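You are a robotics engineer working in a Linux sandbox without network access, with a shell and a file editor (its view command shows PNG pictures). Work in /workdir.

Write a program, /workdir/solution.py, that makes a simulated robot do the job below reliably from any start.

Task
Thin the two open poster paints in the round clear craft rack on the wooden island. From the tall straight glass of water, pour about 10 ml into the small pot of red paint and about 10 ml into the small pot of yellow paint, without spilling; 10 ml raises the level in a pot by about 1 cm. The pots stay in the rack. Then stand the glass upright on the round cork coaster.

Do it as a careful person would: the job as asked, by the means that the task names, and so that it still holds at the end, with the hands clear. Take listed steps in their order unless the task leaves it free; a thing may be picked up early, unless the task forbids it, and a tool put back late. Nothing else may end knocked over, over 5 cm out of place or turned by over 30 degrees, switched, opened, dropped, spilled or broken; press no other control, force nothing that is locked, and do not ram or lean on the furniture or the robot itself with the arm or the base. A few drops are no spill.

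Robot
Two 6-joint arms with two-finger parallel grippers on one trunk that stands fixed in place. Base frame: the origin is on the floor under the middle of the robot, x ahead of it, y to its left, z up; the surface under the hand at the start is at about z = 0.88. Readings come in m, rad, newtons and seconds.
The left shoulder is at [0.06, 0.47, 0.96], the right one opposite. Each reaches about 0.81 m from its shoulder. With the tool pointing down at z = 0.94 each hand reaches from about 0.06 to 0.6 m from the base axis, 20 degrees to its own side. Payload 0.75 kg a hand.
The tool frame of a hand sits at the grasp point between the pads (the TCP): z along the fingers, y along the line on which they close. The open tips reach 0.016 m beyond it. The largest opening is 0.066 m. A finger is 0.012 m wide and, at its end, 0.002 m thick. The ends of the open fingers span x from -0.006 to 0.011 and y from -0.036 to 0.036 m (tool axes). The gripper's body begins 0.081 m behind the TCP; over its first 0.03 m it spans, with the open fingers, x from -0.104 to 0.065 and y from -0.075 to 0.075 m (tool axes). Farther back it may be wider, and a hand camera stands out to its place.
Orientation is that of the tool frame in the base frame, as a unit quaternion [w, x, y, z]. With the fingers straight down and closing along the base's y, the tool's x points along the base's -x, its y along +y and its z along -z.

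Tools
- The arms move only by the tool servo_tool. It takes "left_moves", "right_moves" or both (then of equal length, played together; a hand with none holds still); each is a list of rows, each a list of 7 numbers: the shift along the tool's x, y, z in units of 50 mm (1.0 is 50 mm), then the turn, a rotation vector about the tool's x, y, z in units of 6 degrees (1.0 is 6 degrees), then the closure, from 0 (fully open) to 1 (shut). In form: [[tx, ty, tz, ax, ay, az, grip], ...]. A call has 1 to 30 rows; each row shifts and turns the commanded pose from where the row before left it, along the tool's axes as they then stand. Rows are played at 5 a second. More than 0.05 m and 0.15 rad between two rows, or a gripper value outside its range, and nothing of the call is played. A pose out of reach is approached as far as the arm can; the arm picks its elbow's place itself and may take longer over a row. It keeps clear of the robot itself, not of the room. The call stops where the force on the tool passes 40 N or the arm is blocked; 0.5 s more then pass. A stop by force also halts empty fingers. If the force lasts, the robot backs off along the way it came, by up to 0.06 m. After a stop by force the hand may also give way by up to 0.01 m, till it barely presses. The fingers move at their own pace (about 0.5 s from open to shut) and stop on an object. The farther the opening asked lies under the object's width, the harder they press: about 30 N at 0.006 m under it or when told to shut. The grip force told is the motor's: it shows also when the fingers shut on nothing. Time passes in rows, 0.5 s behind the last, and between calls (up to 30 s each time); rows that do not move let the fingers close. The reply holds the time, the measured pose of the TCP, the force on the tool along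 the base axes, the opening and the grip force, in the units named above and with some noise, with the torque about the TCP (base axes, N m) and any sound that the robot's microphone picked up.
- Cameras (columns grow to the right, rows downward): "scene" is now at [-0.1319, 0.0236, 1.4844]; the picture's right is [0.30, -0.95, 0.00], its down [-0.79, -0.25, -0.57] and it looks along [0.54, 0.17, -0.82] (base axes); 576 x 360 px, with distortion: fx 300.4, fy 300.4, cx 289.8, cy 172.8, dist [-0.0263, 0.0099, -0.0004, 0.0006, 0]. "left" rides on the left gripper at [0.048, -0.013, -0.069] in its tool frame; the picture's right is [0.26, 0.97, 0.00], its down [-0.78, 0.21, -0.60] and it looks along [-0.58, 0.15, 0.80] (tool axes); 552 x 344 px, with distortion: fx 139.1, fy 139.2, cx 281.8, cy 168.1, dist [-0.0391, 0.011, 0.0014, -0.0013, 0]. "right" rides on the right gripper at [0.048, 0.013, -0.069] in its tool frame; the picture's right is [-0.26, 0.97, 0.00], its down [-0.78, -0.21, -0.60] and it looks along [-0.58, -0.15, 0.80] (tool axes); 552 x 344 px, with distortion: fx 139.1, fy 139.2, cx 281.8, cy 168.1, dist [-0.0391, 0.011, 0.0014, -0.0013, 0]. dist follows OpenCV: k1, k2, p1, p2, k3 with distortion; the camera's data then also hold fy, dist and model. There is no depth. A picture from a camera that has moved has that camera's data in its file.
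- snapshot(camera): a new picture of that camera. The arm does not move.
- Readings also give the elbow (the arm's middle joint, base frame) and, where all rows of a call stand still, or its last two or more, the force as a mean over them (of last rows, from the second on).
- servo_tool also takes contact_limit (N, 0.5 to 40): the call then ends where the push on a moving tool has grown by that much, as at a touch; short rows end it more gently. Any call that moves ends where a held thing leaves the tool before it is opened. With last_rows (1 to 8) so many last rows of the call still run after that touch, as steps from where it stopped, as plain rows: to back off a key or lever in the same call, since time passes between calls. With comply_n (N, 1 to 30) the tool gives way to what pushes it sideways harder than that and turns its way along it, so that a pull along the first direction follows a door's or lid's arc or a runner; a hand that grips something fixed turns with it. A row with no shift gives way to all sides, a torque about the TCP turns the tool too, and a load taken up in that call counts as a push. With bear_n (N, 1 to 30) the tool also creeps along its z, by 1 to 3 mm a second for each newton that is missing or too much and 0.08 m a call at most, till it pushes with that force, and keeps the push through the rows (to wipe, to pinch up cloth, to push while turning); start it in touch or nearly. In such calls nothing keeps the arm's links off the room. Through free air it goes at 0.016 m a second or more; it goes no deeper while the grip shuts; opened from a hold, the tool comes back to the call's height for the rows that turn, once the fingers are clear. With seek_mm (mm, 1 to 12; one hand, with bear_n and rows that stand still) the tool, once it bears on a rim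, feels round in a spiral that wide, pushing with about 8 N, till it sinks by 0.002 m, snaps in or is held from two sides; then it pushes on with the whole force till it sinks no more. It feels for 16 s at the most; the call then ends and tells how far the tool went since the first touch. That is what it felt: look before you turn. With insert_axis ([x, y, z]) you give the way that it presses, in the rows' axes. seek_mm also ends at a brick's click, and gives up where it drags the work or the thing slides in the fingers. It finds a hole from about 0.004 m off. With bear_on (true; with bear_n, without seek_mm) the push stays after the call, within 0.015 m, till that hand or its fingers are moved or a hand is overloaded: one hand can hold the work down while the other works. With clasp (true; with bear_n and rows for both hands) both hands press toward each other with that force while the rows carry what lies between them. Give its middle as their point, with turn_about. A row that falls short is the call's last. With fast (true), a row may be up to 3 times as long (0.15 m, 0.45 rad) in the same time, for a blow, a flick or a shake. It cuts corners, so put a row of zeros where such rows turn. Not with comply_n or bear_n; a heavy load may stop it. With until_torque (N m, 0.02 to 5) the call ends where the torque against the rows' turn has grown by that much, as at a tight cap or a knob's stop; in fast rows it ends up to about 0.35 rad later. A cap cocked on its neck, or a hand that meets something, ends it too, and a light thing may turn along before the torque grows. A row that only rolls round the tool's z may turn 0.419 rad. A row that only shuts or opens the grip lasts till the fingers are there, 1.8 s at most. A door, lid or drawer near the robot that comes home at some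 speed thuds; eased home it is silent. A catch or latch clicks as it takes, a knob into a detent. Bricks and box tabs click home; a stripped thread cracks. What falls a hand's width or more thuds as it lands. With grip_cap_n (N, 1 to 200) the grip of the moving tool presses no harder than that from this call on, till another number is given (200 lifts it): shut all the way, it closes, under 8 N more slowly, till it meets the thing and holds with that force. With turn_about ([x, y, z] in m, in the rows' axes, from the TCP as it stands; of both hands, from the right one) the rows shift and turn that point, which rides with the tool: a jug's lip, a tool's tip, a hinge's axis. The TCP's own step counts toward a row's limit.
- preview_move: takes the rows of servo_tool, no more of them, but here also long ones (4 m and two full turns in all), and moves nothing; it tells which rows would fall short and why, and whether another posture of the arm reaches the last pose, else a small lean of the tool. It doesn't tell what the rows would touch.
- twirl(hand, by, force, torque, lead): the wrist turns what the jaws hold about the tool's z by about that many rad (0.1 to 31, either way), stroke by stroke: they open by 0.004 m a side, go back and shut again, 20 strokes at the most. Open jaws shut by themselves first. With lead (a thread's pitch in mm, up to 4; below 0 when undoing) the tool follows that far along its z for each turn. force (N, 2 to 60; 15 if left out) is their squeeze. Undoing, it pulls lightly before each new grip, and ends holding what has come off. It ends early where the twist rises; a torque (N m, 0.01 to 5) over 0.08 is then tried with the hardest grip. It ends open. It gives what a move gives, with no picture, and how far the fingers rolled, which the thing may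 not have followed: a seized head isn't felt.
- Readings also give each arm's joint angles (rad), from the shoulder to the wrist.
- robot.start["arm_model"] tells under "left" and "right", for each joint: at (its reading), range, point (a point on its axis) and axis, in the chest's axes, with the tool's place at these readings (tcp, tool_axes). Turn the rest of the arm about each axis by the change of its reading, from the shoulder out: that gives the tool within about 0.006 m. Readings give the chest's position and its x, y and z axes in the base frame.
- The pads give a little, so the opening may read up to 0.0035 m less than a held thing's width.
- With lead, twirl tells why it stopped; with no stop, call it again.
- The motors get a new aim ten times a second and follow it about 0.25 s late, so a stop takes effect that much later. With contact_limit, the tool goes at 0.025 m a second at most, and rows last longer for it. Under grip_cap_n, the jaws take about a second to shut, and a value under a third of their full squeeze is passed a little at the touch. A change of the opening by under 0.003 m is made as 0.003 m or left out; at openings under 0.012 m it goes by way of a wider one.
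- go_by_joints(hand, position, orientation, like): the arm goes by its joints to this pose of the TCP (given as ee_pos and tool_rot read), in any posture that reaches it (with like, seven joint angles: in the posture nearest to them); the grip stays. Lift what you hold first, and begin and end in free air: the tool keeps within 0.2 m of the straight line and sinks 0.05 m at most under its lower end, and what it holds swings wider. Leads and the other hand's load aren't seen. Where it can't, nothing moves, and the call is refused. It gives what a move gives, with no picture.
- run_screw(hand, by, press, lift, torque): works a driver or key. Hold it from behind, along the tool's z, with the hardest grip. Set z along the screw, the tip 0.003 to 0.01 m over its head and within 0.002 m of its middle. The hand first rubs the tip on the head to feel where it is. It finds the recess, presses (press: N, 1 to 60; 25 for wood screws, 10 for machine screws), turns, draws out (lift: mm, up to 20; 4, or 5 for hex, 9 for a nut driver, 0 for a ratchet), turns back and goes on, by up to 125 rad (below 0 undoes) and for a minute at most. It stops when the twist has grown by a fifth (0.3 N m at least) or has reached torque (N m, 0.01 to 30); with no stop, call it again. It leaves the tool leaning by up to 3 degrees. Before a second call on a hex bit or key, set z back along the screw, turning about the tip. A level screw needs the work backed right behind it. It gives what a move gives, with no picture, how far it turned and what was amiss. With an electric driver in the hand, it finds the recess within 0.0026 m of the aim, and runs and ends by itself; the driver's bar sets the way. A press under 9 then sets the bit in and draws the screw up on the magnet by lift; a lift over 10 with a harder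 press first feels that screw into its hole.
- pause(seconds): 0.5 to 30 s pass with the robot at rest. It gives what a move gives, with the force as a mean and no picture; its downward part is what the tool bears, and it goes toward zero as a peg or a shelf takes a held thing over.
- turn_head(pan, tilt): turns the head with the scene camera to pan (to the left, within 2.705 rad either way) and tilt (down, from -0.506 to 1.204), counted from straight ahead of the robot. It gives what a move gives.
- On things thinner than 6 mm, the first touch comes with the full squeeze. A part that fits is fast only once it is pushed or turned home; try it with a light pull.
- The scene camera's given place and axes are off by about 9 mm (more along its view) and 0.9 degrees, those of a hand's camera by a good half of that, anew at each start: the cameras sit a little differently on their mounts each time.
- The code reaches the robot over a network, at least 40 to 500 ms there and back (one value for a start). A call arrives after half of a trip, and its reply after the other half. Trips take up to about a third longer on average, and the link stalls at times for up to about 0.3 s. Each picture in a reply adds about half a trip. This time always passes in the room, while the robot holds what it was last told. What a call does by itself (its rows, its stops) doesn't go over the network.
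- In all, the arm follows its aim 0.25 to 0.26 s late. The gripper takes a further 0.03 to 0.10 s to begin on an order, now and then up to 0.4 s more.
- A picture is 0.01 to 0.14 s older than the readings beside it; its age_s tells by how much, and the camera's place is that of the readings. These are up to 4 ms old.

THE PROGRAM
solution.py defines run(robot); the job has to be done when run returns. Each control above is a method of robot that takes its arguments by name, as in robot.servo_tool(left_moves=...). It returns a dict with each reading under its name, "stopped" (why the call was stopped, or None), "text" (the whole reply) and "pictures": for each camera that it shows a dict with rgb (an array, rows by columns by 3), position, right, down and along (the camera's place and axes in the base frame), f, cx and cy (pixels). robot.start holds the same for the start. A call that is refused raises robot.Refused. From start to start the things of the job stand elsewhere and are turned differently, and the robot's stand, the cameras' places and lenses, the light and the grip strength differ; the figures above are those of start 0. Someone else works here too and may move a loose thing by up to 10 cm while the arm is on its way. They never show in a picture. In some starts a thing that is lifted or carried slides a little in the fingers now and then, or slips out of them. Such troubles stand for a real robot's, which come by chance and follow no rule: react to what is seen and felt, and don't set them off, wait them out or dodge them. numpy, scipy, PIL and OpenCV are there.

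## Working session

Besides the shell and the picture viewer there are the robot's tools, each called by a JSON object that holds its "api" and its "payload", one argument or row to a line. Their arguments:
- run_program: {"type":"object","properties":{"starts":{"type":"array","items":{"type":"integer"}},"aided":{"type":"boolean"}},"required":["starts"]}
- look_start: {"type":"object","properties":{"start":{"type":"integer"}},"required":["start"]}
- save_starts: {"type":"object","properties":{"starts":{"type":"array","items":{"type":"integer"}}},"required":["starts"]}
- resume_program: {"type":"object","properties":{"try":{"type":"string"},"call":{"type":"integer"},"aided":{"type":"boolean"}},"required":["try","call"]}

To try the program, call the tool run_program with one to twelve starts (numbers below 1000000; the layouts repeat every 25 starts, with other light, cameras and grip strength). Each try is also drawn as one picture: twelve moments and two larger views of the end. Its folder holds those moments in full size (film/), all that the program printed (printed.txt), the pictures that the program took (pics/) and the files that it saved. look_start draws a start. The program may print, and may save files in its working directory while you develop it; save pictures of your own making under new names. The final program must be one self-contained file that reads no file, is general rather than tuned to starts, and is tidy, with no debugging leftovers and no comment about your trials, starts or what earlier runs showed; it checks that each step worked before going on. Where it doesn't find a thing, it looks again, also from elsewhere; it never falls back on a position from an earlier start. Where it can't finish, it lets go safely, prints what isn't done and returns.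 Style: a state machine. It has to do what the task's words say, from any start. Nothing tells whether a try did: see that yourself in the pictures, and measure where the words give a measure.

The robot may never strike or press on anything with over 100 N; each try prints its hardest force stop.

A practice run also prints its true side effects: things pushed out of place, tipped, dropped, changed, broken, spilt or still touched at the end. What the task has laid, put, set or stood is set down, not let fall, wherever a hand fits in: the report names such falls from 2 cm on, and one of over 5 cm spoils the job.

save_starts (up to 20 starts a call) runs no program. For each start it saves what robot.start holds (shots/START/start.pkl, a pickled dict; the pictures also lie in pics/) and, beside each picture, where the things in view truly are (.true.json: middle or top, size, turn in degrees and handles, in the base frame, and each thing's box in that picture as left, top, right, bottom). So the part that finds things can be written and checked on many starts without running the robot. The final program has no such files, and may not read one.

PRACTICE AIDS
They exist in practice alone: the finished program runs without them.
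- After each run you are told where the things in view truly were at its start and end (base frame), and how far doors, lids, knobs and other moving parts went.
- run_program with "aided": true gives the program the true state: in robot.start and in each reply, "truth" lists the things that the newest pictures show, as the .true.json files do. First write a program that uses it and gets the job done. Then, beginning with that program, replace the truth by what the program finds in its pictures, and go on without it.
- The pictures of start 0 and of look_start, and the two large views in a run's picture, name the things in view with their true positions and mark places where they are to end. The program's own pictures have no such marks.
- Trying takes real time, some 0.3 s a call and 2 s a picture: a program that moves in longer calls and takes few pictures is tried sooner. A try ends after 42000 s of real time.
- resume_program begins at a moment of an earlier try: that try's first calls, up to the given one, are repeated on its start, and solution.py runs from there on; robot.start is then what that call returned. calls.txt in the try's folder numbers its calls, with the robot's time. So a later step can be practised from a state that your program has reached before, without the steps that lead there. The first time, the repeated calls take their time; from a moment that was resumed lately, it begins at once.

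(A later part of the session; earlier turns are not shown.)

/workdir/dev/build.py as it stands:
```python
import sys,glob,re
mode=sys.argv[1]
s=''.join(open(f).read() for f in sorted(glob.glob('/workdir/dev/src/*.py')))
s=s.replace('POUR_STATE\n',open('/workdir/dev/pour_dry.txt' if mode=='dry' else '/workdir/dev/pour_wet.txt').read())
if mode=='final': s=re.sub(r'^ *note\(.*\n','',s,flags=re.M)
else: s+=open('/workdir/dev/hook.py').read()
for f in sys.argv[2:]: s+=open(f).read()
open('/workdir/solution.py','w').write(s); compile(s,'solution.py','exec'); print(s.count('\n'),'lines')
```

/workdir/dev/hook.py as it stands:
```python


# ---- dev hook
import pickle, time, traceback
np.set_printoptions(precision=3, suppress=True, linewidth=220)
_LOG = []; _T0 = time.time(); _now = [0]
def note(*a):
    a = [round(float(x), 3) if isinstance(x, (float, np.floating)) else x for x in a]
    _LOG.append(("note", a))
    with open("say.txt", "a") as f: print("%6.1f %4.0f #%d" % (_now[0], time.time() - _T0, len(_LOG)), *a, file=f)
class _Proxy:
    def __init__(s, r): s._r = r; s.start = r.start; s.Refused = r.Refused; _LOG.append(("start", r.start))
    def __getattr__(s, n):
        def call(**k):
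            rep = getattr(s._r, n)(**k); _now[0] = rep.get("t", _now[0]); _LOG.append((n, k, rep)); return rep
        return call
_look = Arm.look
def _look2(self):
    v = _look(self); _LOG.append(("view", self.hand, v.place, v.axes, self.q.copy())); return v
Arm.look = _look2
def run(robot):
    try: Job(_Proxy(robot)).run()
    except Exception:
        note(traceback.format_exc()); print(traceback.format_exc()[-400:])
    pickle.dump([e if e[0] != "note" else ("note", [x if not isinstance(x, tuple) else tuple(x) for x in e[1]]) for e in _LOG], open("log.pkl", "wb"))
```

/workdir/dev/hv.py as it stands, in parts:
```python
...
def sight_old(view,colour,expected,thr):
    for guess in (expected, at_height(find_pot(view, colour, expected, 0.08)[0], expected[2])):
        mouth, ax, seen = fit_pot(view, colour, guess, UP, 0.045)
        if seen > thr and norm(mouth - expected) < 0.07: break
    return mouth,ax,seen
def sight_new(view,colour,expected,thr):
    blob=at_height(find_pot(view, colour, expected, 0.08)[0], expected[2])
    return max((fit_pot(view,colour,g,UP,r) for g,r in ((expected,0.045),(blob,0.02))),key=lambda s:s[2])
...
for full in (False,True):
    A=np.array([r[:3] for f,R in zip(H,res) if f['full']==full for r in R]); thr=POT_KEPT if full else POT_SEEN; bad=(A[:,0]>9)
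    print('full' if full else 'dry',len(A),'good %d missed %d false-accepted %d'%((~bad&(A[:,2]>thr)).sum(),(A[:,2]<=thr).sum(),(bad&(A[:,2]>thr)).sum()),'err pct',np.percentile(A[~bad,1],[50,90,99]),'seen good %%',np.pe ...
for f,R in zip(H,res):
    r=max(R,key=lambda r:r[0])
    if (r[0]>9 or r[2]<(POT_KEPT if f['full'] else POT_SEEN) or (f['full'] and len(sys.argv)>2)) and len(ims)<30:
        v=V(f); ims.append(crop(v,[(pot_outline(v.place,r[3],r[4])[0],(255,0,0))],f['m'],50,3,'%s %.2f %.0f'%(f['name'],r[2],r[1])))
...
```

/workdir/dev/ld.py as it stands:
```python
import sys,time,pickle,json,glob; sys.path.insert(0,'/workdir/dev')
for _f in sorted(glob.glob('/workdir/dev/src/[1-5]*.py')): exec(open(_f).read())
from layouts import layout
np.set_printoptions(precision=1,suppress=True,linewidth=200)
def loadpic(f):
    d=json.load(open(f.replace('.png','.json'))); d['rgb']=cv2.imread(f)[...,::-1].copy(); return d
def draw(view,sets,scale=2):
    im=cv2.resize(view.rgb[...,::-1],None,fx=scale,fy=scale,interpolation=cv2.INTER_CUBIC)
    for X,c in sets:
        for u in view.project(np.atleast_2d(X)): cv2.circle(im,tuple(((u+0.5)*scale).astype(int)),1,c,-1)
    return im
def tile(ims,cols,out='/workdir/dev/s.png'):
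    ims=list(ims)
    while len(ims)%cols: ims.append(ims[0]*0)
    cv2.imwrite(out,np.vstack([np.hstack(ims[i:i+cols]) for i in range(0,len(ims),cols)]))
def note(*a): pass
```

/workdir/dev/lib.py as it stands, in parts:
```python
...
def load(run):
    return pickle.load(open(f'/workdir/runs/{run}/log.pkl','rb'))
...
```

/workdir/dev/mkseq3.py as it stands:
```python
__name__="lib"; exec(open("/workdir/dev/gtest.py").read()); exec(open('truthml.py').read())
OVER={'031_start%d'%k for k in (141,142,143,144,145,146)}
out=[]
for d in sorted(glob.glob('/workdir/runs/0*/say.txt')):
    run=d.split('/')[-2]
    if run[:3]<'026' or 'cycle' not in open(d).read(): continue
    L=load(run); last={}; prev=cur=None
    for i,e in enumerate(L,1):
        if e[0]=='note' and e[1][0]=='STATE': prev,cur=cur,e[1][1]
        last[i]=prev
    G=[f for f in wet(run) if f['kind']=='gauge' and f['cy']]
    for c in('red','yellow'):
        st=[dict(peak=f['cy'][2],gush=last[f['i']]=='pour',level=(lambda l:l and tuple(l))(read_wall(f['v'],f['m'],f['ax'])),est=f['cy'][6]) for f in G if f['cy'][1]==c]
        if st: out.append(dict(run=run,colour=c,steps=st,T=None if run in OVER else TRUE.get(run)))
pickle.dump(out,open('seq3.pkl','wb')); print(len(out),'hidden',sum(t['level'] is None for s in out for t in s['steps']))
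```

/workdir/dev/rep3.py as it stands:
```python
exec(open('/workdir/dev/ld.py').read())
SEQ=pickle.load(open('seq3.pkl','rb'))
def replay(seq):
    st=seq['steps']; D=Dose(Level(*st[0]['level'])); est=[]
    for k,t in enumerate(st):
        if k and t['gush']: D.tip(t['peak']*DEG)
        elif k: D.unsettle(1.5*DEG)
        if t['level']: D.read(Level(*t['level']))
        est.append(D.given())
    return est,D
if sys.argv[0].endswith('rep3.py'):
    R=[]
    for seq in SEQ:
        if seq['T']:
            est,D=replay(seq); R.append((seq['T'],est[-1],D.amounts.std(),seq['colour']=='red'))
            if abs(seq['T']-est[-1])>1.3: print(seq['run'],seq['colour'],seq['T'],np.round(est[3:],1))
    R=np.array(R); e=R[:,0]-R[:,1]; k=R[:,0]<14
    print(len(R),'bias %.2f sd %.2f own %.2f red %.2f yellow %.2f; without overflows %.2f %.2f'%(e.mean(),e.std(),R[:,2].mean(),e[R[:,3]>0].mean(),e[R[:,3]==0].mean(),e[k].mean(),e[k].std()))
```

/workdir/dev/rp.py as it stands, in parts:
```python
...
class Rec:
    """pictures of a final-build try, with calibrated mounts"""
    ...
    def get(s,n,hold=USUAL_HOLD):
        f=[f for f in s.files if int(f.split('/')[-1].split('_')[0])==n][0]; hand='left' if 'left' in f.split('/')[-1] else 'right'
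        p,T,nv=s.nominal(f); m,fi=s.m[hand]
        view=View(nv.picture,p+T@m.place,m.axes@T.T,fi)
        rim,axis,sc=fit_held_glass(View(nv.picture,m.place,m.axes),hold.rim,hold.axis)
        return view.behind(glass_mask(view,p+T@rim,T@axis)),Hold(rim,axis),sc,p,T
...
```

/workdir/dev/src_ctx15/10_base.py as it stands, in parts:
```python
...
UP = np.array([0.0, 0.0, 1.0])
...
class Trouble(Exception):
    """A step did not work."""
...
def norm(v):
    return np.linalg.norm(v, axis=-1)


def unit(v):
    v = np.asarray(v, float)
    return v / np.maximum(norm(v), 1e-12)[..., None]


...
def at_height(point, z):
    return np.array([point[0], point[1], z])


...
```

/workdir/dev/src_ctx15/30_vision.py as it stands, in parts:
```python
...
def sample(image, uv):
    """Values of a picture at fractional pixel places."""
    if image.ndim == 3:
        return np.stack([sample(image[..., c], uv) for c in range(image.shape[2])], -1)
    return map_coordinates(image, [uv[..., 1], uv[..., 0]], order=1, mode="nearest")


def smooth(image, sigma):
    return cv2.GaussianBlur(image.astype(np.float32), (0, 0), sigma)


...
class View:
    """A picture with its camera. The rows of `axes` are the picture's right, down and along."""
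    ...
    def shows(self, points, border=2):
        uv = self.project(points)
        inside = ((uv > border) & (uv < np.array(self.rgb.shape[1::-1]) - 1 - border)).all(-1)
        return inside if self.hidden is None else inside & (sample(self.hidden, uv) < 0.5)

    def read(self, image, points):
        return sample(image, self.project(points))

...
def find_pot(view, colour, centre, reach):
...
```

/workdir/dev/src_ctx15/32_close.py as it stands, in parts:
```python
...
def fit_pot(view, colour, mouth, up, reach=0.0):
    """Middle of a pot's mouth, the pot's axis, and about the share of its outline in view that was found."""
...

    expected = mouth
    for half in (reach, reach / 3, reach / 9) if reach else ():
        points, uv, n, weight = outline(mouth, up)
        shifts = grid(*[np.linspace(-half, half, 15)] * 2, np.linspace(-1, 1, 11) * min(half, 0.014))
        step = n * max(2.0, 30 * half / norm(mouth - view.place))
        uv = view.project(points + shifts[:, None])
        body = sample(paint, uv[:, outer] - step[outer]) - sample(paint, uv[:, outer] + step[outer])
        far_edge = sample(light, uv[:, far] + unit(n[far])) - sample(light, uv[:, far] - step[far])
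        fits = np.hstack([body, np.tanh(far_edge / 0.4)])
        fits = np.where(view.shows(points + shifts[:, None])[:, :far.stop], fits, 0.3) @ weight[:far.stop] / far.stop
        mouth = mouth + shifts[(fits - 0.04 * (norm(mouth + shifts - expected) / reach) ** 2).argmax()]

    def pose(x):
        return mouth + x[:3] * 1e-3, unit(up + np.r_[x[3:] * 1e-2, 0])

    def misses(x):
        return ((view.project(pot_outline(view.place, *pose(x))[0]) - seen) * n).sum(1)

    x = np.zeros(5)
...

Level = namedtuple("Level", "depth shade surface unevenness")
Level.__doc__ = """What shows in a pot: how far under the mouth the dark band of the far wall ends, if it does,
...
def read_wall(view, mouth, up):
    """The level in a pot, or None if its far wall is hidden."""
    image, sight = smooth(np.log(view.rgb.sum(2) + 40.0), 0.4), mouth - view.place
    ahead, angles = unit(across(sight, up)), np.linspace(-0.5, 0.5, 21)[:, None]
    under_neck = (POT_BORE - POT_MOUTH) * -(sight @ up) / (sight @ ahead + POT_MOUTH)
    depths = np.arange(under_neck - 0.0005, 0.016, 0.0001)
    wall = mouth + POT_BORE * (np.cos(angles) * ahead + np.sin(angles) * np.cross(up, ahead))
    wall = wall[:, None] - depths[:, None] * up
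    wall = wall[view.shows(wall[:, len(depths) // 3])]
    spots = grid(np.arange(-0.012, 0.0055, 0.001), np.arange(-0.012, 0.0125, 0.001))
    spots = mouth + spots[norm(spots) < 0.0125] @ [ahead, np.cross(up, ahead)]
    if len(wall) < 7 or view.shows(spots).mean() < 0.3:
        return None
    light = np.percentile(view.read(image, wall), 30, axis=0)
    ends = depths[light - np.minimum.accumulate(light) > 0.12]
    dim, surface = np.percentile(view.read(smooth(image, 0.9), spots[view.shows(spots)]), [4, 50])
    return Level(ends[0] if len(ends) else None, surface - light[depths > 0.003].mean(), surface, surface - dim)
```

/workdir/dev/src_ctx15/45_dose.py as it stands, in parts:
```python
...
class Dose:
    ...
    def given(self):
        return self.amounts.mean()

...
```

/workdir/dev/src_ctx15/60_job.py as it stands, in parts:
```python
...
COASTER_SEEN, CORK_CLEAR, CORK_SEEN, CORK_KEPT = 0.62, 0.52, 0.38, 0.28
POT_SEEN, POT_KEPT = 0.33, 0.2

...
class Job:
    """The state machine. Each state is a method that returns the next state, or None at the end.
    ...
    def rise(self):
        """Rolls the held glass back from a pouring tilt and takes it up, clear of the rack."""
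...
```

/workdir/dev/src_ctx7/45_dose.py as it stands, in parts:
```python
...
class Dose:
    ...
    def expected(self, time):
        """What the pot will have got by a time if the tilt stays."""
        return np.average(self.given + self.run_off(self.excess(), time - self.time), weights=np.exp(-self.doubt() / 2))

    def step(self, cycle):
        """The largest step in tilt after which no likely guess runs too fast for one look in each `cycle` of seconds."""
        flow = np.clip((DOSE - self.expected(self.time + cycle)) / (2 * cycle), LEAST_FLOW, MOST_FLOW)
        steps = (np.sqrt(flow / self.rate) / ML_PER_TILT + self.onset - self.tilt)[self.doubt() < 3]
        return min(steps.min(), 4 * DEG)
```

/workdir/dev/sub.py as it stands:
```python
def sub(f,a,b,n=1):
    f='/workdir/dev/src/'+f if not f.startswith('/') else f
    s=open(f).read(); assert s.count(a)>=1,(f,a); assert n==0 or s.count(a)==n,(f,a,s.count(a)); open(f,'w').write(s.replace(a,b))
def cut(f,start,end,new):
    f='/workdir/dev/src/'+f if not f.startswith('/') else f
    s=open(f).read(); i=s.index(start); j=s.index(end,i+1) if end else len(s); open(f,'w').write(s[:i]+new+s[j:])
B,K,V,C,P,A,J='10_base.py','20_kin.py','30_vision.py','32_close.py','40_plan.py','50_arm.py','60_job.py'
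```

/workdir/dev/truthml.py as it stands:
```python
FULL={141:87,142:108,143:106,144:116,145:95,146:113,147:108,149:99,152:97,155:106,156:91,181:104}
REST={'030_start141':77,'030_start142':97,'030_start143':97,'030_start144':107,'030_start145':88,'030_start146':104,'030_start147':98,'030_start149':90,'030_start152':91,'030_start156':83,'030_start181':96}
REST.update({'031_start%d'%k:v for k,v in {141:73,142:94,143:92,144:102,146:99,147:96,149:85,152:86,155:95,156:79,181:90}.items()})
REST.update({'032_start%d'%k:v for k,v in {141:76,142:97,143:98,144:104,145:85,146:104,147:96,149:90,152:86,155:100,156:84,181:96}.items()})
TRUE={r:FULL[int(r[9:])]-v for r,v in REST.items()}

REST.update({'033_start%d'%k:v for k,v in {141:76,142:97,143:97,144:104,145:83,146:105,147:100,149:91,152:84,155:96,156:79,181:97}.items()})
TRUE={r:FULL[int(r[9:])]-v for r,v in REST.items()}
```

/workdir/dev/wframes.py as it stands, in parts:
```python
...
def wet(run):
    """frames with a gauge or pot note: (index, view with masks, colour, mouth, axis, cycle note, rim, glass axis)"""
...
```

```bash
cd /workdir/dev; sed -i 's/A\[:,0\]>9/A[:,0]>14/; s/r\[0\]>9 or/r[0]>14 or/; s/np.percentile(A\[~bad,1\]/np.percentile(np.r_[A[~bad,1],0]/; s/np.percentile(A\[~bad,2\]/np.percentile(np.r_[A[~bad,2],0.5]/' hv.py
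python - <<'EOF'
exec(open('/workdir/dev/sub.py').read())
sub(C,'''        far_edge = sample(light, uv[:, far] + unit(n[far])) - sample(light, uv[:, far] - step[far])
        fits = np.hstack([body, np.tanh(far_edge / 0.4)])
        fits = np.where(view.shows(points + shifts[:, None])[:, :far.stop], fits, 0.3) @ weight[:far.stop] / far.stop
''','''        lip = uv[:, far] + unit(n[far])
        far_edge = np.tanh((sample(light, lip) - sample(light, uv[:, far] - step[far])) / 0.4)
        fits = np.hstack([body, far_edge * np.minimum(sample(paint, lip) / 0.3, 1)])
        fits = np.where(view.shows(points + shifts[:, None])[:, :far.stop], fits, 0.15) @ weight[:far.stop] / far.stop
''')
EOF
python hv.py sight_old; python hv.py sight_new all
```

```text
dry 330 good 328 missed 0 false-accepted 2 err pct [ 4.4  7.4 13.4] seen good %% [50.3 60.4 69.1] seen bad max 0.74
full 60 good 49 missed 8 false-accepted 3 err pct [ 9.7 14.6 15.6] seen good %% [34.8 38.2 40.4] seen bad max 0.27
32.371731996536255
dry 330 good 328 missed 0 false-accepted 2 err pct [ 4.4  7.4 13.4] seen good %% [51.1 60.6 70. ] seen bad max 0.74
full 60 good 59 missed 1 false-accepted 0 err pct [ 9.2 14.3 16. ] seen good %% [34.5 38.3 41.5] seen bad max 0.15
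60.982229232788086
```

View /workdir/dev/s.png

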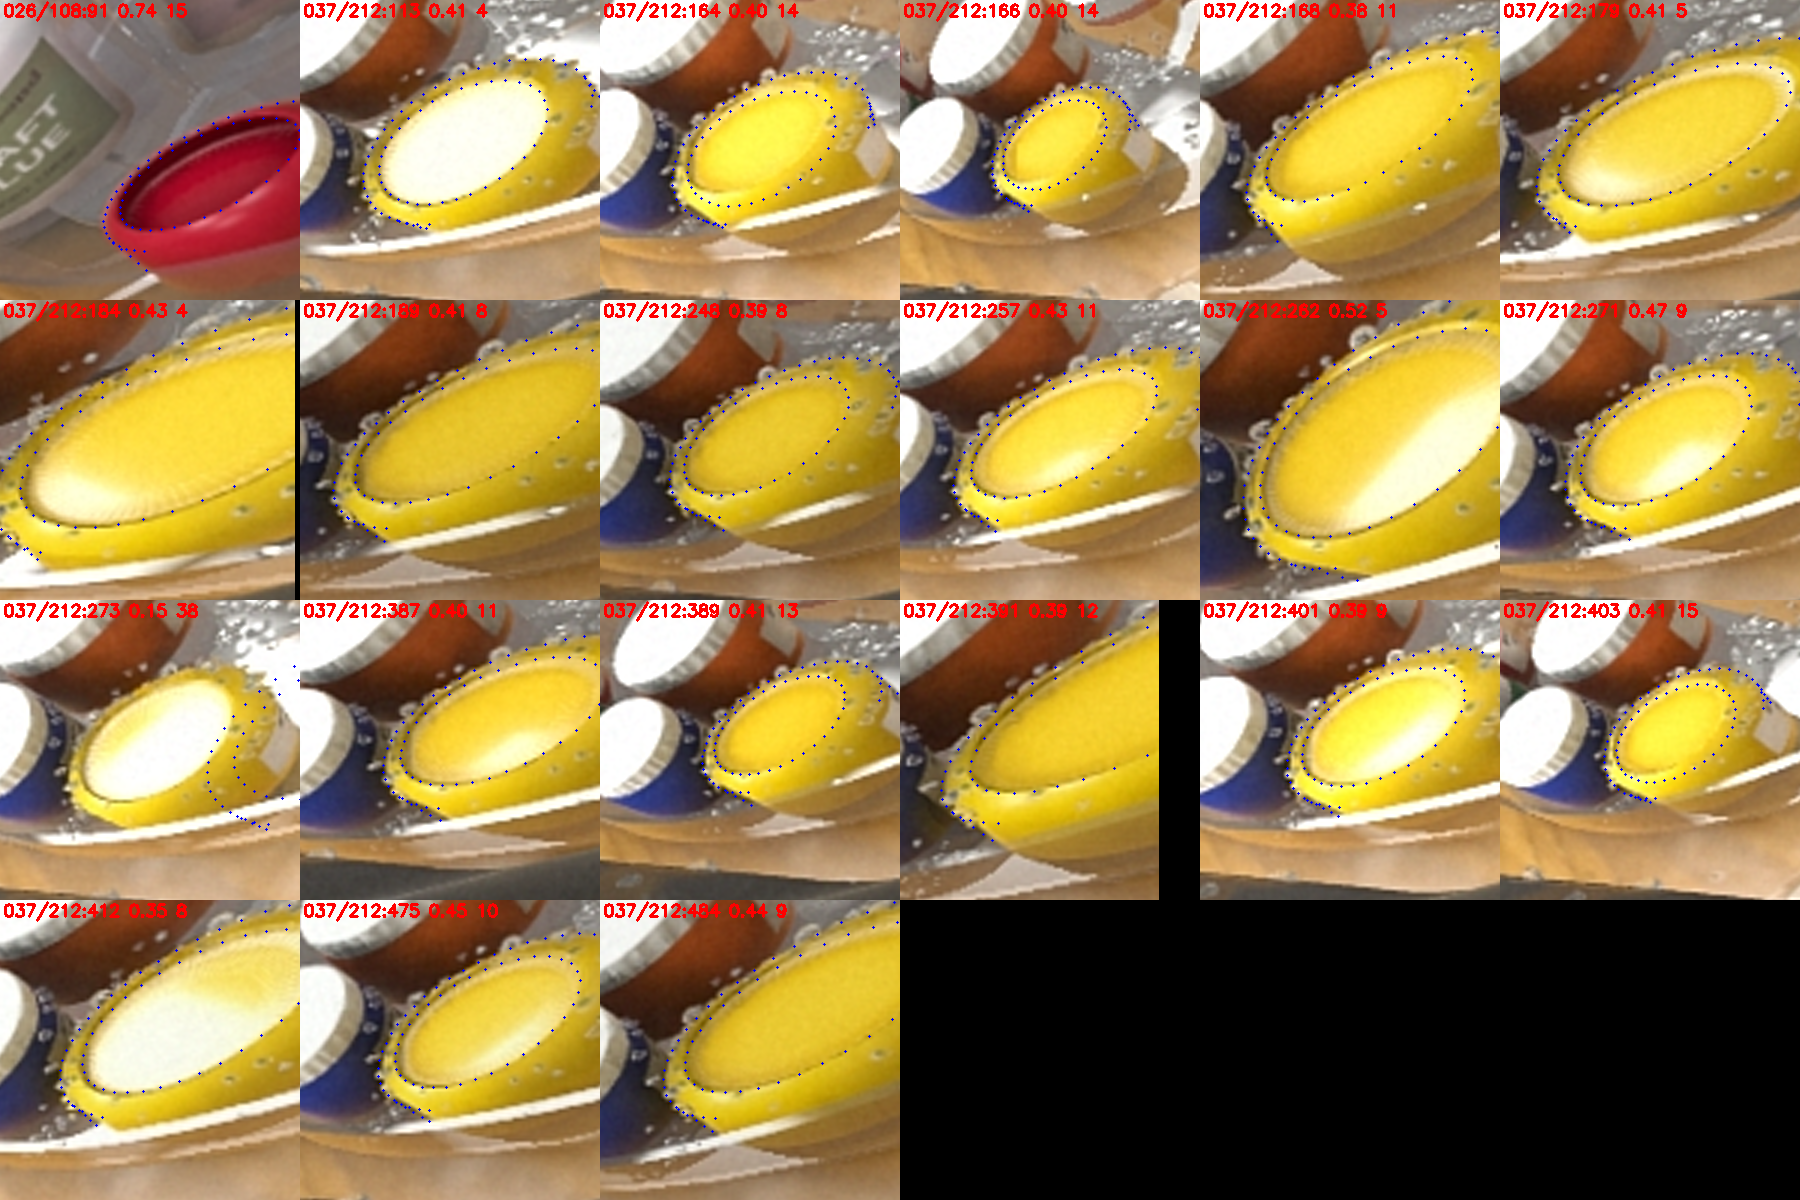

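```bash
cd /workdir/dev; python - <<'EOF'
exec(open('/workdir/dev/sub.py').read())
sub(J,'''            for guess in (expected, at_height(find_pot(view, colour, expected, 0.08)[0], expected[2])):
                mouth, _, seen = fit_pot(view, colour, guess, UP, 0.045)
                note("sight pot", (mouth - expected) * 1e3, seen)
                if seen > (POT_KEPT if colour in self.doses else POT_SEEN) and norm(mouth - expected) < 0.07:
                    return mouth
''','''            patch = at_height(find_pot(view, colour, expected, 0.08)[0], expected[2])
            mouth, _, seen = max(fit_pot(view, colour, expected, UP, 0.045), fit_pot(view, colour, patch, UP, 0.02),
                                 key=lambda fit: fit[2])
            note("sight pot", (mouth - expected) * 1e3, seen)
            if seen > POT_SEEN and norm(mouth - expected) < 0.07:
                return mouth
''')
sub(J,'POT_SEEN, POT_KEPT = 0.33, 0.2','POT_SEEN, POT_KEPT = 0.3, 0.2')
sub(C,'''    if len(wall) < 7 or view.shows(spots).mean() < 0.3:
        return None
''','''    if len(wall) < 7 or view.shows(spots).mean() < 0.3:
        return None
    spots = spots[view.shows(spots)]
    free_of_glare = view.read(smooth(view.rgb.min(2), 0.9), spots) < GLARE
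    spots = spots[free_of_glare] if free_of_glare.mean() > 0.15 else spots
''')
sub(C,'spots[view.shows(spots)]), [4, 50])','spots), [4, 50])')
sub(C,'''Level = namedtuple("Level"''','''GLARE = 110  # A lamp's reflection in the paint is at least this bright in all three colours.

Level = namedtuple("Level"''')
EOF
cat > gl2.py <<'EOF'
exec(open('/workdir/dev/rp.py').read())
for run,ns,m0 in (('037/212',(87,90,92,95,97,99,102,104,106,109,264,266,268),[0.343,-0.139,0.948]),('035/212',(120,124,126,128,131,133,135,137,140,142,144,146,149),[0.343,-0.139,0.948])):
    r=Rec(run); m=np.array(m0); up=UP; print(run)
    for k,n in enumerate(ns):
        v=r.get(n)[0]; m,ax,s=fit_pot(v,'yellow',m,up,0.008 if k==0 or n>260 else 0)
        if k==0: m,ax,s=fit_pot(v,'yellow',m,up); up=ax
        out=[]
        for GLARE in (999,110,70):
            l=read_wall(v,m,up); out.append('d%4.1f sh%.2f surf%.2f un%.2f'%((l.depth or 0)*1e3,l.shade,l.surface,l.unevenness))
        print(n,'%.2f'%s,' | '.join(out))
EOF
python gl2.py
```

```text
037/212
87 0.66 d13.2 sh1.56 surf6.59 un0.96 | d13.2 sh0.87 surf5.90 un0.53 | d13.2 sh0.81 surf5.83 un0.51
90 0.67 d12.5 sh1.50 surf6.58 un1.00 | d12.5 sh0.84 surf5.91 un0.58 | d12.5 sh0.80 surf5.87 un0.56
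92 0.67 d13.0 sh1.48 surf6.53 un0.99 | d13.0 sh0.87 surf5.92 un0.64 | d13.0 sh0.82 surf5.87 un0.60
95 0.66 d12.9 sh1.45 surf6.44 un0.97 | d12.9 sh0.86 surf5.85 un0.63 | d12.9 sh0.81 surf5.80 un0.58
97 0.67 d12.9 sh1.40 surf6.44 un0.96 | d12.9 sh0.84 surf5.88 un0.62 | d12.9 sh0.79 surf5.83 un0.60
99 0.65 d11.2 sh1.52 surf6.57 un0.84 | d11.2 sh0.94 surf5.99 un0.65 | d11.2 sh1.52 surf6.57 un0.84
102 0.55 d10.4 sh1.45 surf6.53 un0.84 | d10.4 sh0.93 surf6.01 un0.55 | d10.4 sh0.86 surf5.94 un0.56
104 0.61 d 7.4 sh1.34 surf6.60 un0.67 | d 7.4 sh0.87 surf6.12 un0.37 | d 7.4 sh0.83 surf6.08 un0.35
106 0.58 d 7.3 sh0.97 surf6.57 un0.51 | d 7.3 sh0.55 surf6.16 un0.15 | d 7.3 sh0.50 surf6.11 un0.11
109 0.45 d 6.7 sh0.72 surf6.61 un0.50 | d 6.7 sh0.31 surf6.20 un0.10 | d 6.7 sh0.25 surf6.15 un0.06
264 0.52 d 5.9 sh0.30 surf6.38 un0.16 | d 5.9 sh0.20 surf6.28 un0.09 | d 5.9 sh0.19 surf6.28 un0.08
266 0.56 d 4.8 sh0.22 surf6.28 un0.09 | d 4.8 sh0.22 surf6.28 un0.09 | d 4.8 sh0.22 surf6.27 un0.09
268 0.51 d 3.7 sh0.13 surf6.21 un0.10 | d 3.7 sh0.13 surf6.21 un0.10 | d 3.7 sh0.13 surf6.21 un0.10
035/212
120 0.71 d12.0 sh1.01 surf6.17 un0.74 | d12.0 sh0.85 surf6.01 un0.71 | d12.0 sh0.83 surf5.98 un0.68
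124 0.75 d12.5 sh0.97 surf6.01 un0.70 | d12.5 sh0.88 surf5.93 un0.65 | d12.5 sh0.86 surf5.91 un0.64
126 0.73 d12.1 sh0.94 surf5.98 un0.76 | d12.1 sh0.87 surf5.91 un0.72 | d12.1 sh0.85 surf5.89 un0.71
128 0.79 d12.3 sh0.96 surf6.04 un0.69 | d12.3 sh0.88 surf5.96 un0.68 | d12.3 sh0.86 surf5.93 un0.67
131 0.69 d10.3 sh0.91 surf5.96 un0.69 | d10.3 sh0.84 surf5.89 un0.63 | d10.3 sh0.82 surf5.87 un0.62
133 0.69 d10.5 sh0.94 surf6.04 un0.79 | d10.5 sh0.86 surf5.96 un0.74 | d10.5 sh0.83 surf5.93 un0.72
135 0.70 d10.1 sh0.94 surf6.02 un0.69 | d10.1 sh0.86 surf5.94 un0.62 | d10.1 sh0.84 surf5.91 un0.61
137 0.68 d10.3 sh0.99 surf6.12 un0.69 | d10.3 sh0.94 surf6.07 un0.68 | d10.3 sh0.91 surf6.04 un0.67
140 0.63 d 8.7 sh0.93 surf6.17 un0.50 | d 8.7 sh0.91 surf6.15 un0.49 | d 8.7 sh0.90 surf6.14 un0.49
142 0.60 d 5.5 sh0.70 surf6.14 un0.22 | d 5.5 sh0.68 surf6.13 un0.25 | d 5.5 sh0.68 surf6.13 un0.26
144 0.57 d 6.4 sh0.53 surf6.11 un0.13 | d 6.4 sh0.53 surf6.10 un0.14 | d 6.4 sh0.53 surf6.10 un0.14
146 0.59 d 6.8 sh0.40 surf6.19 un0.12 | d 6.8 sh0.39 surf6.18 un0.12 | d 6.8 sh0.38 surf6.17 un0.12
149 0.36 d 4.1 sh0.11 surf6.16 un0.06 | d 4.1 sh0.11 surf6.16 un0.06 | d 4.1 sh0.11 surf6.15 un0.06
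```

```bash
cd /workdir/dev; python rep3.py | tail -1; cp seq3.pkl seq3_old.pkl; time python mkseq3.py; python rep3.py | tail -1; python - <<'EOF'
import pickle,numpy as np
A,B=(pickle.load(open(f,'rb')) for f in ('seq3_old.pkl','seq3.pkl')); D=[]
for a,b in zip(A,B):
    for s,t in zip(a['steps'],b['steps']):
        if s['level'] and t['level']:
            d=np.array(t['level'][1:])-s['level'][1:]; D.append(d)
            if abs(d).max()>0.04: print(a['run'],a['colour'],np.round(s['level'][1:],2),np.round(t['level'][1:],2))
print(len(D),np.abs(D).mean(0))
EOF
```

```text
41 bias 0.34 sd 1.16 own 0.94 red 0.19 yellow 0.53; without overflows 0.22 1.05
116 hidden 0
41 bias 0.34 sd 1.17 own 0.94 red 0.19 yellow 0.53; without overflows 0.22 1.05
1002 [0.00010246 0.00010246 0.00011238]
real	0m13.048s
user	0m11.330s
sys	0m1.707s
```

```bash
cd /workdir/dev; cat > trk.py <<'EOF'
# close tracking of filled pots from a wrong start
__name__='lib'; exec(open('/workdir/dev/wframes.py').read())
import os
if not os.path.exists('lastframes.pkl'):
    out=[]
    for r in sorted(sum((glob.glob('/workdir/runs/%s*/log.pkl'%p) for p in ('028','031','032','033')),[])):
        run=r.split('/')[-2]; W=wet(run)
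        for c in ('red','yellow'):
            G=[f for f in W if f['kind']=='gauge' and f['colour']==c and f['cy']]
            for f in G[-2:]+G[:1]: v=f['v']; out.append(dict(name=run[:3]+'/'+run[9:]+':%d'%f['i'],colour=c,pic=v.picture,place=v.place,axes=v.axes,hidden=v.hidden>0.5,m=f['m'],ax=f['ax'],full=f is not G[0]))
    pickle.dump(out,open('lastframes.pkl','wb'))
H=pickle.load(open('lastframes.pkl','rb'))
if len(sys.argv)>1: exec(open('src_ctx15/32_close.py').read())
def one(j):
    f=H[j]; v=View(f['pic'],f['place'],f['axes'],f['hidden'].astype(np.float32)); rng=np.random.default_rng(j); R=[]
    for k in range(2):
        m,ax,s=fit_pot(v,f['colour'],f['m']+rng.normal(size=3)*0.003,f['ax'],0.008); R.append((norm(m-f['m'])*1e3,s,f['full']))
    return R
from multiprocessing import Pool
res=Pool(2).map(one,range(len(H)),4); A=np.array([r for R in res for r in R])
for full in (0,1):
    B=A[A[:,2]==full]; print(full,len(B),'err',np.percentile(B[:,0],[50,90,99]),'>3mm',(B[:,0]>3).sum(),'of these accepted',((B[:,0]>3)&(B[:,1]>0.2)).sum(),'lost',(B[:,1]<0.2).sum(),'seen',np.percentile(B[:,1],[1,10,50])*100)
print([(f['name'],f['colour'][0],np.round(max(R)[:2],2).tolist()) for f,R in zip(H,res) if max(R)[0]>3][:20])
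EOF
python trk.py old; python trk.py
```

```text
Traceback (most recent call last):
  File "/workdir/dev/trk.py", line 20, in <module>
    res=Pool(2).map(one,range(len(H)),4); A=np.array([r for R in res for r in R])
_pickle.PicklingError: Can't pickle <function one at 0x7f45e385b380>: attribute lookup one on lib failed
Traceback (most recent call last):
  File "/workdir/dev/trk.py", line 20, in <module>
    res=Pool(2).map(one,range(len(H)),4); A=np.array([r for R in res for r in R])
_pickle.PicklingError: Can't pickle <function one at 0x7fac83693880>: attribute lookup one on lib failed
```

```bash
cd /workdir/dev; sed -i "s/^import os/import os; __name__='__main__'/" trk.py; python trk.py old; python trk.py
```

```text
0 118 err [0.  0.2 0.6] >3mm 0 of these accepted 0 lost 0 seen [52.3 58.8 64.1]
1 236 err [0.1 1.7 7.1] >3mm 15 of these accepted 12 lost 3 seen [20.  31.2 47.2]
[('028/141:661', 'y', [6.69, 0.28]), ('028/144:223', 'r', [5.3, 0.39]), ('031/144:156', 'r', [4.79, 0.31]), ('031/149:210', 'y', [7.68, 0.3]), ('031/156:204', 'y', [7.27, 0.2]), ('031/181:220', 'y', [7.77, 0.13]), ('031/181:235', 'y', [4.84, 0.3]), ('032/149:213', 'r', [3.72, 0.38]), ('032/181:183', 'y', [3.98, 0.4]), ('033/143:203', 'r', [6.33, 0.32])]
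0 118 err [0.  0.2 0.7] >3mm 0 of these accepted 0 lost 0 seen [52.3 58.8 64.1]
1 236 err [0.1 1.3 5.8] >3mm 9 of these accepted 9 lost 0 seen [21.6 32.3 47.6]
[('028/144:223', 'r', [5.59, 0.31]), ('031/144:156', 'r', [4.79, 0.31]), ('031/149:210', 'y', [7.68, 0.3]), ('031/181:220', 'y', [7.07, 0.21]), ('031/181:235', 'y', [4.84, 0.3]), ('032/149:213', 'r', [4.61, 0.41])]
```

```bash
cd /workdir/dev; cat > reaim.py <<'EOF'

_pour = Job.pour; _forced = set()
def pour(self):
    colour = self.to_thin[0]
    if self.doses[colour].given() > 6.0 and colour not in _forced:
        _forced.add(colour); print("interrupted at %.1f" % self.doses[colour].given())
        if colour == "yellow":
            self.rise(); return self.stand_aside
        raise Trouble("interrupted")
    return _pour(self)
Job.pour = pour
EOF
python build.py wet reaim.py
```

```text
1813 lines
```

{"api": "run_program", "payload": {
  "starts": [212,143,147,149],
  "aided": true
}}

```text
start 212: the program ran to its end; ended at 572 s after 318 calls; force stops 0; side effects: none; picture: runs/038_start212/film.png
truly, at the start (base frame, m): tall glass middle [0.297, -0.317, 0.955], turned -170.0 degrees; poster paint pot middle [0.328, -0.001, 0.92], turned -90.0 degrees; poster paint pot middle [0.343, -0.139, 0.92], turned -90.0 degrees; coaster middle [0.462, -0.392, 0.883], turned -79.0 degrees; paint pot lid middle [0.3, 0.31, 0.886], turned -90.0 degrees; art brush middle [0.415, -0.176, 0.967], turned -90.0 degrees; wooden craft stick middle [0.393, -0.132, 0.983], turned -90.0 degrees; wooden craft stick middle [0.404, -0.133, 0.983], turned -90.0 degrees; wooden craft stick middle [0.415, -0.134, 0.984], turned -90.0 degrees; paint pot lid middle [0.3, 0.25, 0.886],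 turned -90.0 degrees; wooden craft stick middle [0.426, -0.134, 0.984], turned -90.0 degrees; paint pot lid middle [0.319, -0.096, 0.951], turned -90.0 degrees; green pencil middle [0.46, -0.116, 0.971], turned -90.0 degrees; glue cap middle [0.45, -0.078, 1.023], turned -90.0 degrees; green pencil middle [0.474, -0.121, 0.968], turned -90.0 degrees; paint pot lid middle [0.36, -0.079, 0.951], turned -90.0 degrees
truly, at the end (base frame, m): tall glass middle [0.462, -0.396, 0.961], turned -109.0 degrees; poster paint pot middle [0.328, -0.001, 0.92], turned -90.0 degrees; poster paint pot middle [0.343, -0.139, 0.92], turned -90.0 degrees; coaster middle [0.462, -0.392, 0.883], turned -79.0 degrees; paint pot lid middle [0.3, 0.31, 0.886], turned -90.0 degrees; art brush middle [0.415, -0.176, 0.967], turned -90.0 degrees; paint pot lid middle [0.3, 0.25, 0.886], turned -90.0 degrees; wooden craft stick middle [0.404, -0.133, 0.983], turned -90.0 degrees; wooden craft stick middle [0.415, -0.133, 0.984], turned -90.0 degrees; wooden craft stick middle [0.393, -0.131, 0.982], turned -90.0 degrees; wooden craft stick middle [0.426, -0.134, 0.984], turned -90.0 degrees
truly, parts that move: craft turntable turns from 0 (shut) to 360 (open) degrees: -0 at the start, -0 to -0 on the way, -0 at the end
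interrupted at 6.1
pour: interrupted
aim: the glass slid in the fingers
The red paint has got about 9.5 ml.
aim: the glass slid in the fingers
interrupted at 8.7
The yellow paint has got about 10.7 ml.
Both paints are thinned; the glass is on the coaster.

start 143: the program ran to its end; ended at 330 s after 207 calls; force stops 0; side effects: none; picture: runs/038_start143/film.png
truly, at the start (base frame, m): tall glass middle [0.361, -0.31, 0.955], turned 104.0 degrees; poster paint pot middle [0.378, 0.015, 0.92], turned -90.0 degrees; poster paint pot middle [0.393, -0.123, 0.92], turned -90.0 degrees; coaster middle [0.6, -0.347, 0.883], turned -179.0 degrees; art brush middle [0.465, -0.16, 0.967], turned -90.0 degrees; wooden craft stick middle [0.443, -0.116, 0.983], turned -90.0 degrees; wooden craft stick middle [0.454, -0.117, 0.983], turned -90.0 degrees; wooden craft stick middle [0.465, -0.118, 0.984], turned -90.0 degrees; wooden craft stick middle [0.476, -0.118, 0.984], turned -90.0 degrees; paint pot lid middle [0.369, -0.08, 0.951], turned -90.0 degrees; paint pot lid middle [0.41, -0.063, 0.951], turned -90.0 degrees; poster paint pot middle [0.369, -0.08, 0.92], turned -90.0 degrees; paint pot lid middle [0.35, 0.31, 0.886], turned -90.0 degrees; glue cap middle [0.5, -0.062, 1.023], turned -90.0 degrees; paint pot lid middle [0.362, -0.033, 0.951], turned -90.0 degrees; green pencil middle [0.51, -0.1, 0.971], turned -90.0 degrees
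truly, at the end (base frame, m): tall glass middle [0.601, -0.347, 0.961], turned -168.0 degrees; poster paint pot middle [0.378, 0.015, 0.92], turned -90.0 degrees; poster paint pot middle [0.393, -0.123, 0.92], turned -90.0 degrees; coaster middle [0.6, -0.347, 0.883], turned -179.0 degrees; paint pot lid middle [0.35, 0.31, 0.886], turned -90.0 degrees; paint pot lid middle [0.35, 0.25, 0.886], turned -90.0 degrees; art brush middle [0.465, -0.16, 0.967], turned -90.0 degrees
truly, parts that move: craft turntable turns from 0 (shut) to 360 (open) degrees: -0 at the start, -0 to -0 on the way, -0 at the end
interrupted at 7.8
pour: interrupted
The red paint has got about 10.0 ml.
interrupted at 6.8
The yellow paint has got about 9.5 ml.
Both paints are thinned; the glass is on the coaster.

start 147: the program ran to its end; ended at 466 s after 274 calls; force stops 0; side effects: none; picture: runs/038_start147/film.png
truly, at the start (base frame, m): tall glass middle [0.309, -0.003, 0.955], turned 34.0 degrees; poster paint pot middle [0.241, 0.258, 0.92], turned -90.0 degrees; poster paint pot middle [0.256, 0.12, 0.92], turned -90.0 degrees; coaster middle [0.402, -0.189, 0.883], turned 122.0 degrees; wooden craft stick middle [0.306, 0.127, 0.983], turned -90.0 degrees; glue cap middle [0.333, 0.22, 1.029], turned -90.0 degrees; wooden craft stick middle [0.317, 0.126, 0.983], turned -90.0 degrees; glue cap middle [0.363, 0.181, 1.023], turned -90.0 degrees; wooden craft stick middle [0.328, 0.125, 0.984], turned -90.0 degrees; wooden craft stick middle [0.339, 0.125, 0.984], turned -90.0 degrees; art brush middle [0.328, 0.083, 0.967], turned -90.0 degrees; paint pot lid middle [0.232, 0.163, 0.951], turned -90.0 degrees; paint pot lid middle [0.274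, 0.18, 0.951], turned -90.0 degrees; paint pot lid middle [0.225, 0.21, 0.951], turned -90.0 degrees; glue cap middle [0.327, 0.288, 1.029], turned -90.0 degrees; green pencil middle [0.373, 0.143, 0.971], turned -90.0 degrees
truly, at the end (base frame, m): tall glass middle [0.403, -0.19, 0.961], turned -49.0 degrees; poster paint pot middle [0.241, 0.258, 0.92], turned -90.0 degrees; poster paint pot middle [0.256, 0.12, 0.92], turned -90.0 degrees; coaster middle [0.402, -0.189, 0.883], turned 122.0 degrees; glue cap middle [0.327, 0.288, 1.029], turned -90.0 degrees; glue cap middle [0.333, 0.22, 1.029], turned -90.0 degrees; craft glue bottle middle [0.327, 0.288, 0.954], turned -90.0 degrees; paint pot lid middle [0.35, 0.46, 0.886], turned -90.0 degrees; paint pot lid middle [0.35, 0.4, 0.886], turned -90.0 degrees; glue cap middle [0.363, 0.181, 1.023], turned -90.0 degrees; tacky glue bottle middle [0.333, 0.22, 0.956], turned -90.0 degrees; paint pot lid middle [0.225, 0.21, 0.951], turned -90.0 degrees; paper glue bottle middle [0.363, 0.181, 0.953], turned -90.0 degrees; paint pot lid middle [0.274, 0.18, 0.951], turned -90.0 degrees; craft turntable middle [0.347, 0.194, 0.928], turned to -0.0 degrees (shut 0.0, open 360.0); green pencil middle [0.373, 0.143, 0.971], turned -90.0 degrees
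truly, parts that move: craft turntable turns from 0 (shut) to 360 (open) degrees: -0 at the start, -0 to -0 on the way, -0 at the end
interrupted at 6.4
pour: interrupted
The red paint has got about 9.9 ml.
aim: the glass slid in the fingers
interrupted at 8.4
The yellow paint has got about 8.9 ml.
Both paints are thinned; the glass is on the coaster.

start 149: the program ran to its end; ended at 672 s after 400 calls; force stops 0; side effects: none; picture: runs/038_start149/film.png
truly, at the start (base frame, m): tall glass middle [0.441, -0.027, 0.955], turned 92.0 degrees; poster paint pot middle [0.486, 0.269, 0.92], turned -82.0 degrees; poster paint pot middle [0.474, 0.12, 0.92], turned -90.0 degrees; coaster middle [0.469, -0.15, 0.883], turned 43.0 degrees; paint pot lid middle [0.443, 0.21, 0.951], turned -90.0 degrees; paint pot lid middle [0.45, 0.163, 0.951], turned -90.0 degrees; poster paint pot middle [0.443, 0.21, 0.92], turned -90.0 degrees; paint pot lid middle [0.491, 0.18, 0.951], turned -90.0 degrees; poster paint pot middle [0.45, 0.163, 0.92], turned -90.0 degrees; glue cap middle [0.551, 0.22, 1.029], turned -90.0 degrees; wooden craft stick middle [0.524, 0.127, 0.983], turned -90.0 degrees; glue cap middle [0.545, 0.288, 1.029], turned -90.0 degrees; wooden craft stick middle [0.535, 0.126, 0.983], turned -90.0 degrees; poster paint pot middle [0.491, 0.18, 0.92], turned -90.0 degrees; wooden craft stick middle [0.546, 0.125, 0.984], turned -90.0 degrees; glue cap middle [0.581, 0.181, 1.023], turned -90.0 degrees
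truly, at the end (base frame, m): tall glass middle [0.469, -0.144, 0.961], turned 80.0 degrees; poster paint pot middle [0.486, 0.269, 0.92], turned -82.0 degrees; poster paint pot middle [0.474, 0.12, 0.92], turned -90.0 degrees; coaster middle [0.47, -0.149, 0.883], turned 43.0 degrees; glue cap middle [0.545, 0.288, 1.029], turned -90.0 degrees; paint pot lid middle [0.35, 0.46, 0.886], turned -90.0 degrees; paint pot lid middle [0.35, 0.4, 0.886], turned -90.0 degrees; glue cap middle [0.551, 0.22, 1.029], turned -90.0 degrees; paint pot lid middle [0.443, 0.21, 0.951], turned -90.0 degrees; craft glue bottle middle [0.545, 0.288, 0.954], turned -90.0 degrees; poster paint pot middle [0.443, 0.21, 0.92], turned -90.0 degrees; glue cap middle [0.581, 0.181, 1.023], turned -90.0 degrees; paint pot lid middle [0.491, 0.18, 0.951], turned -90.0 degrees; tacky glue bottle middle [0.551, 0.22, 0.956], turned -90.0 degrees; paint pot lid middle [0.45, 0.163, 0.951], turned -90.0 degrees
truly, parts that move: craft turntable turns from 0 (shut) to 360 (open) degrees: -0 at the start, -0 to -0 on the way, -0 at the end
pour: the lip is no longer over the red pot
interrupted at 7.5
pour: interrupted
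The red paint has got about 10.0 ml.
pour: the lip is no longer over the yellow pot
interrupted at 8.2
The yellow paint has got about 9.0 ml.
The glass slid in the fingers and is put back.
Both paints are thinned; the glass is on the coaster.
```

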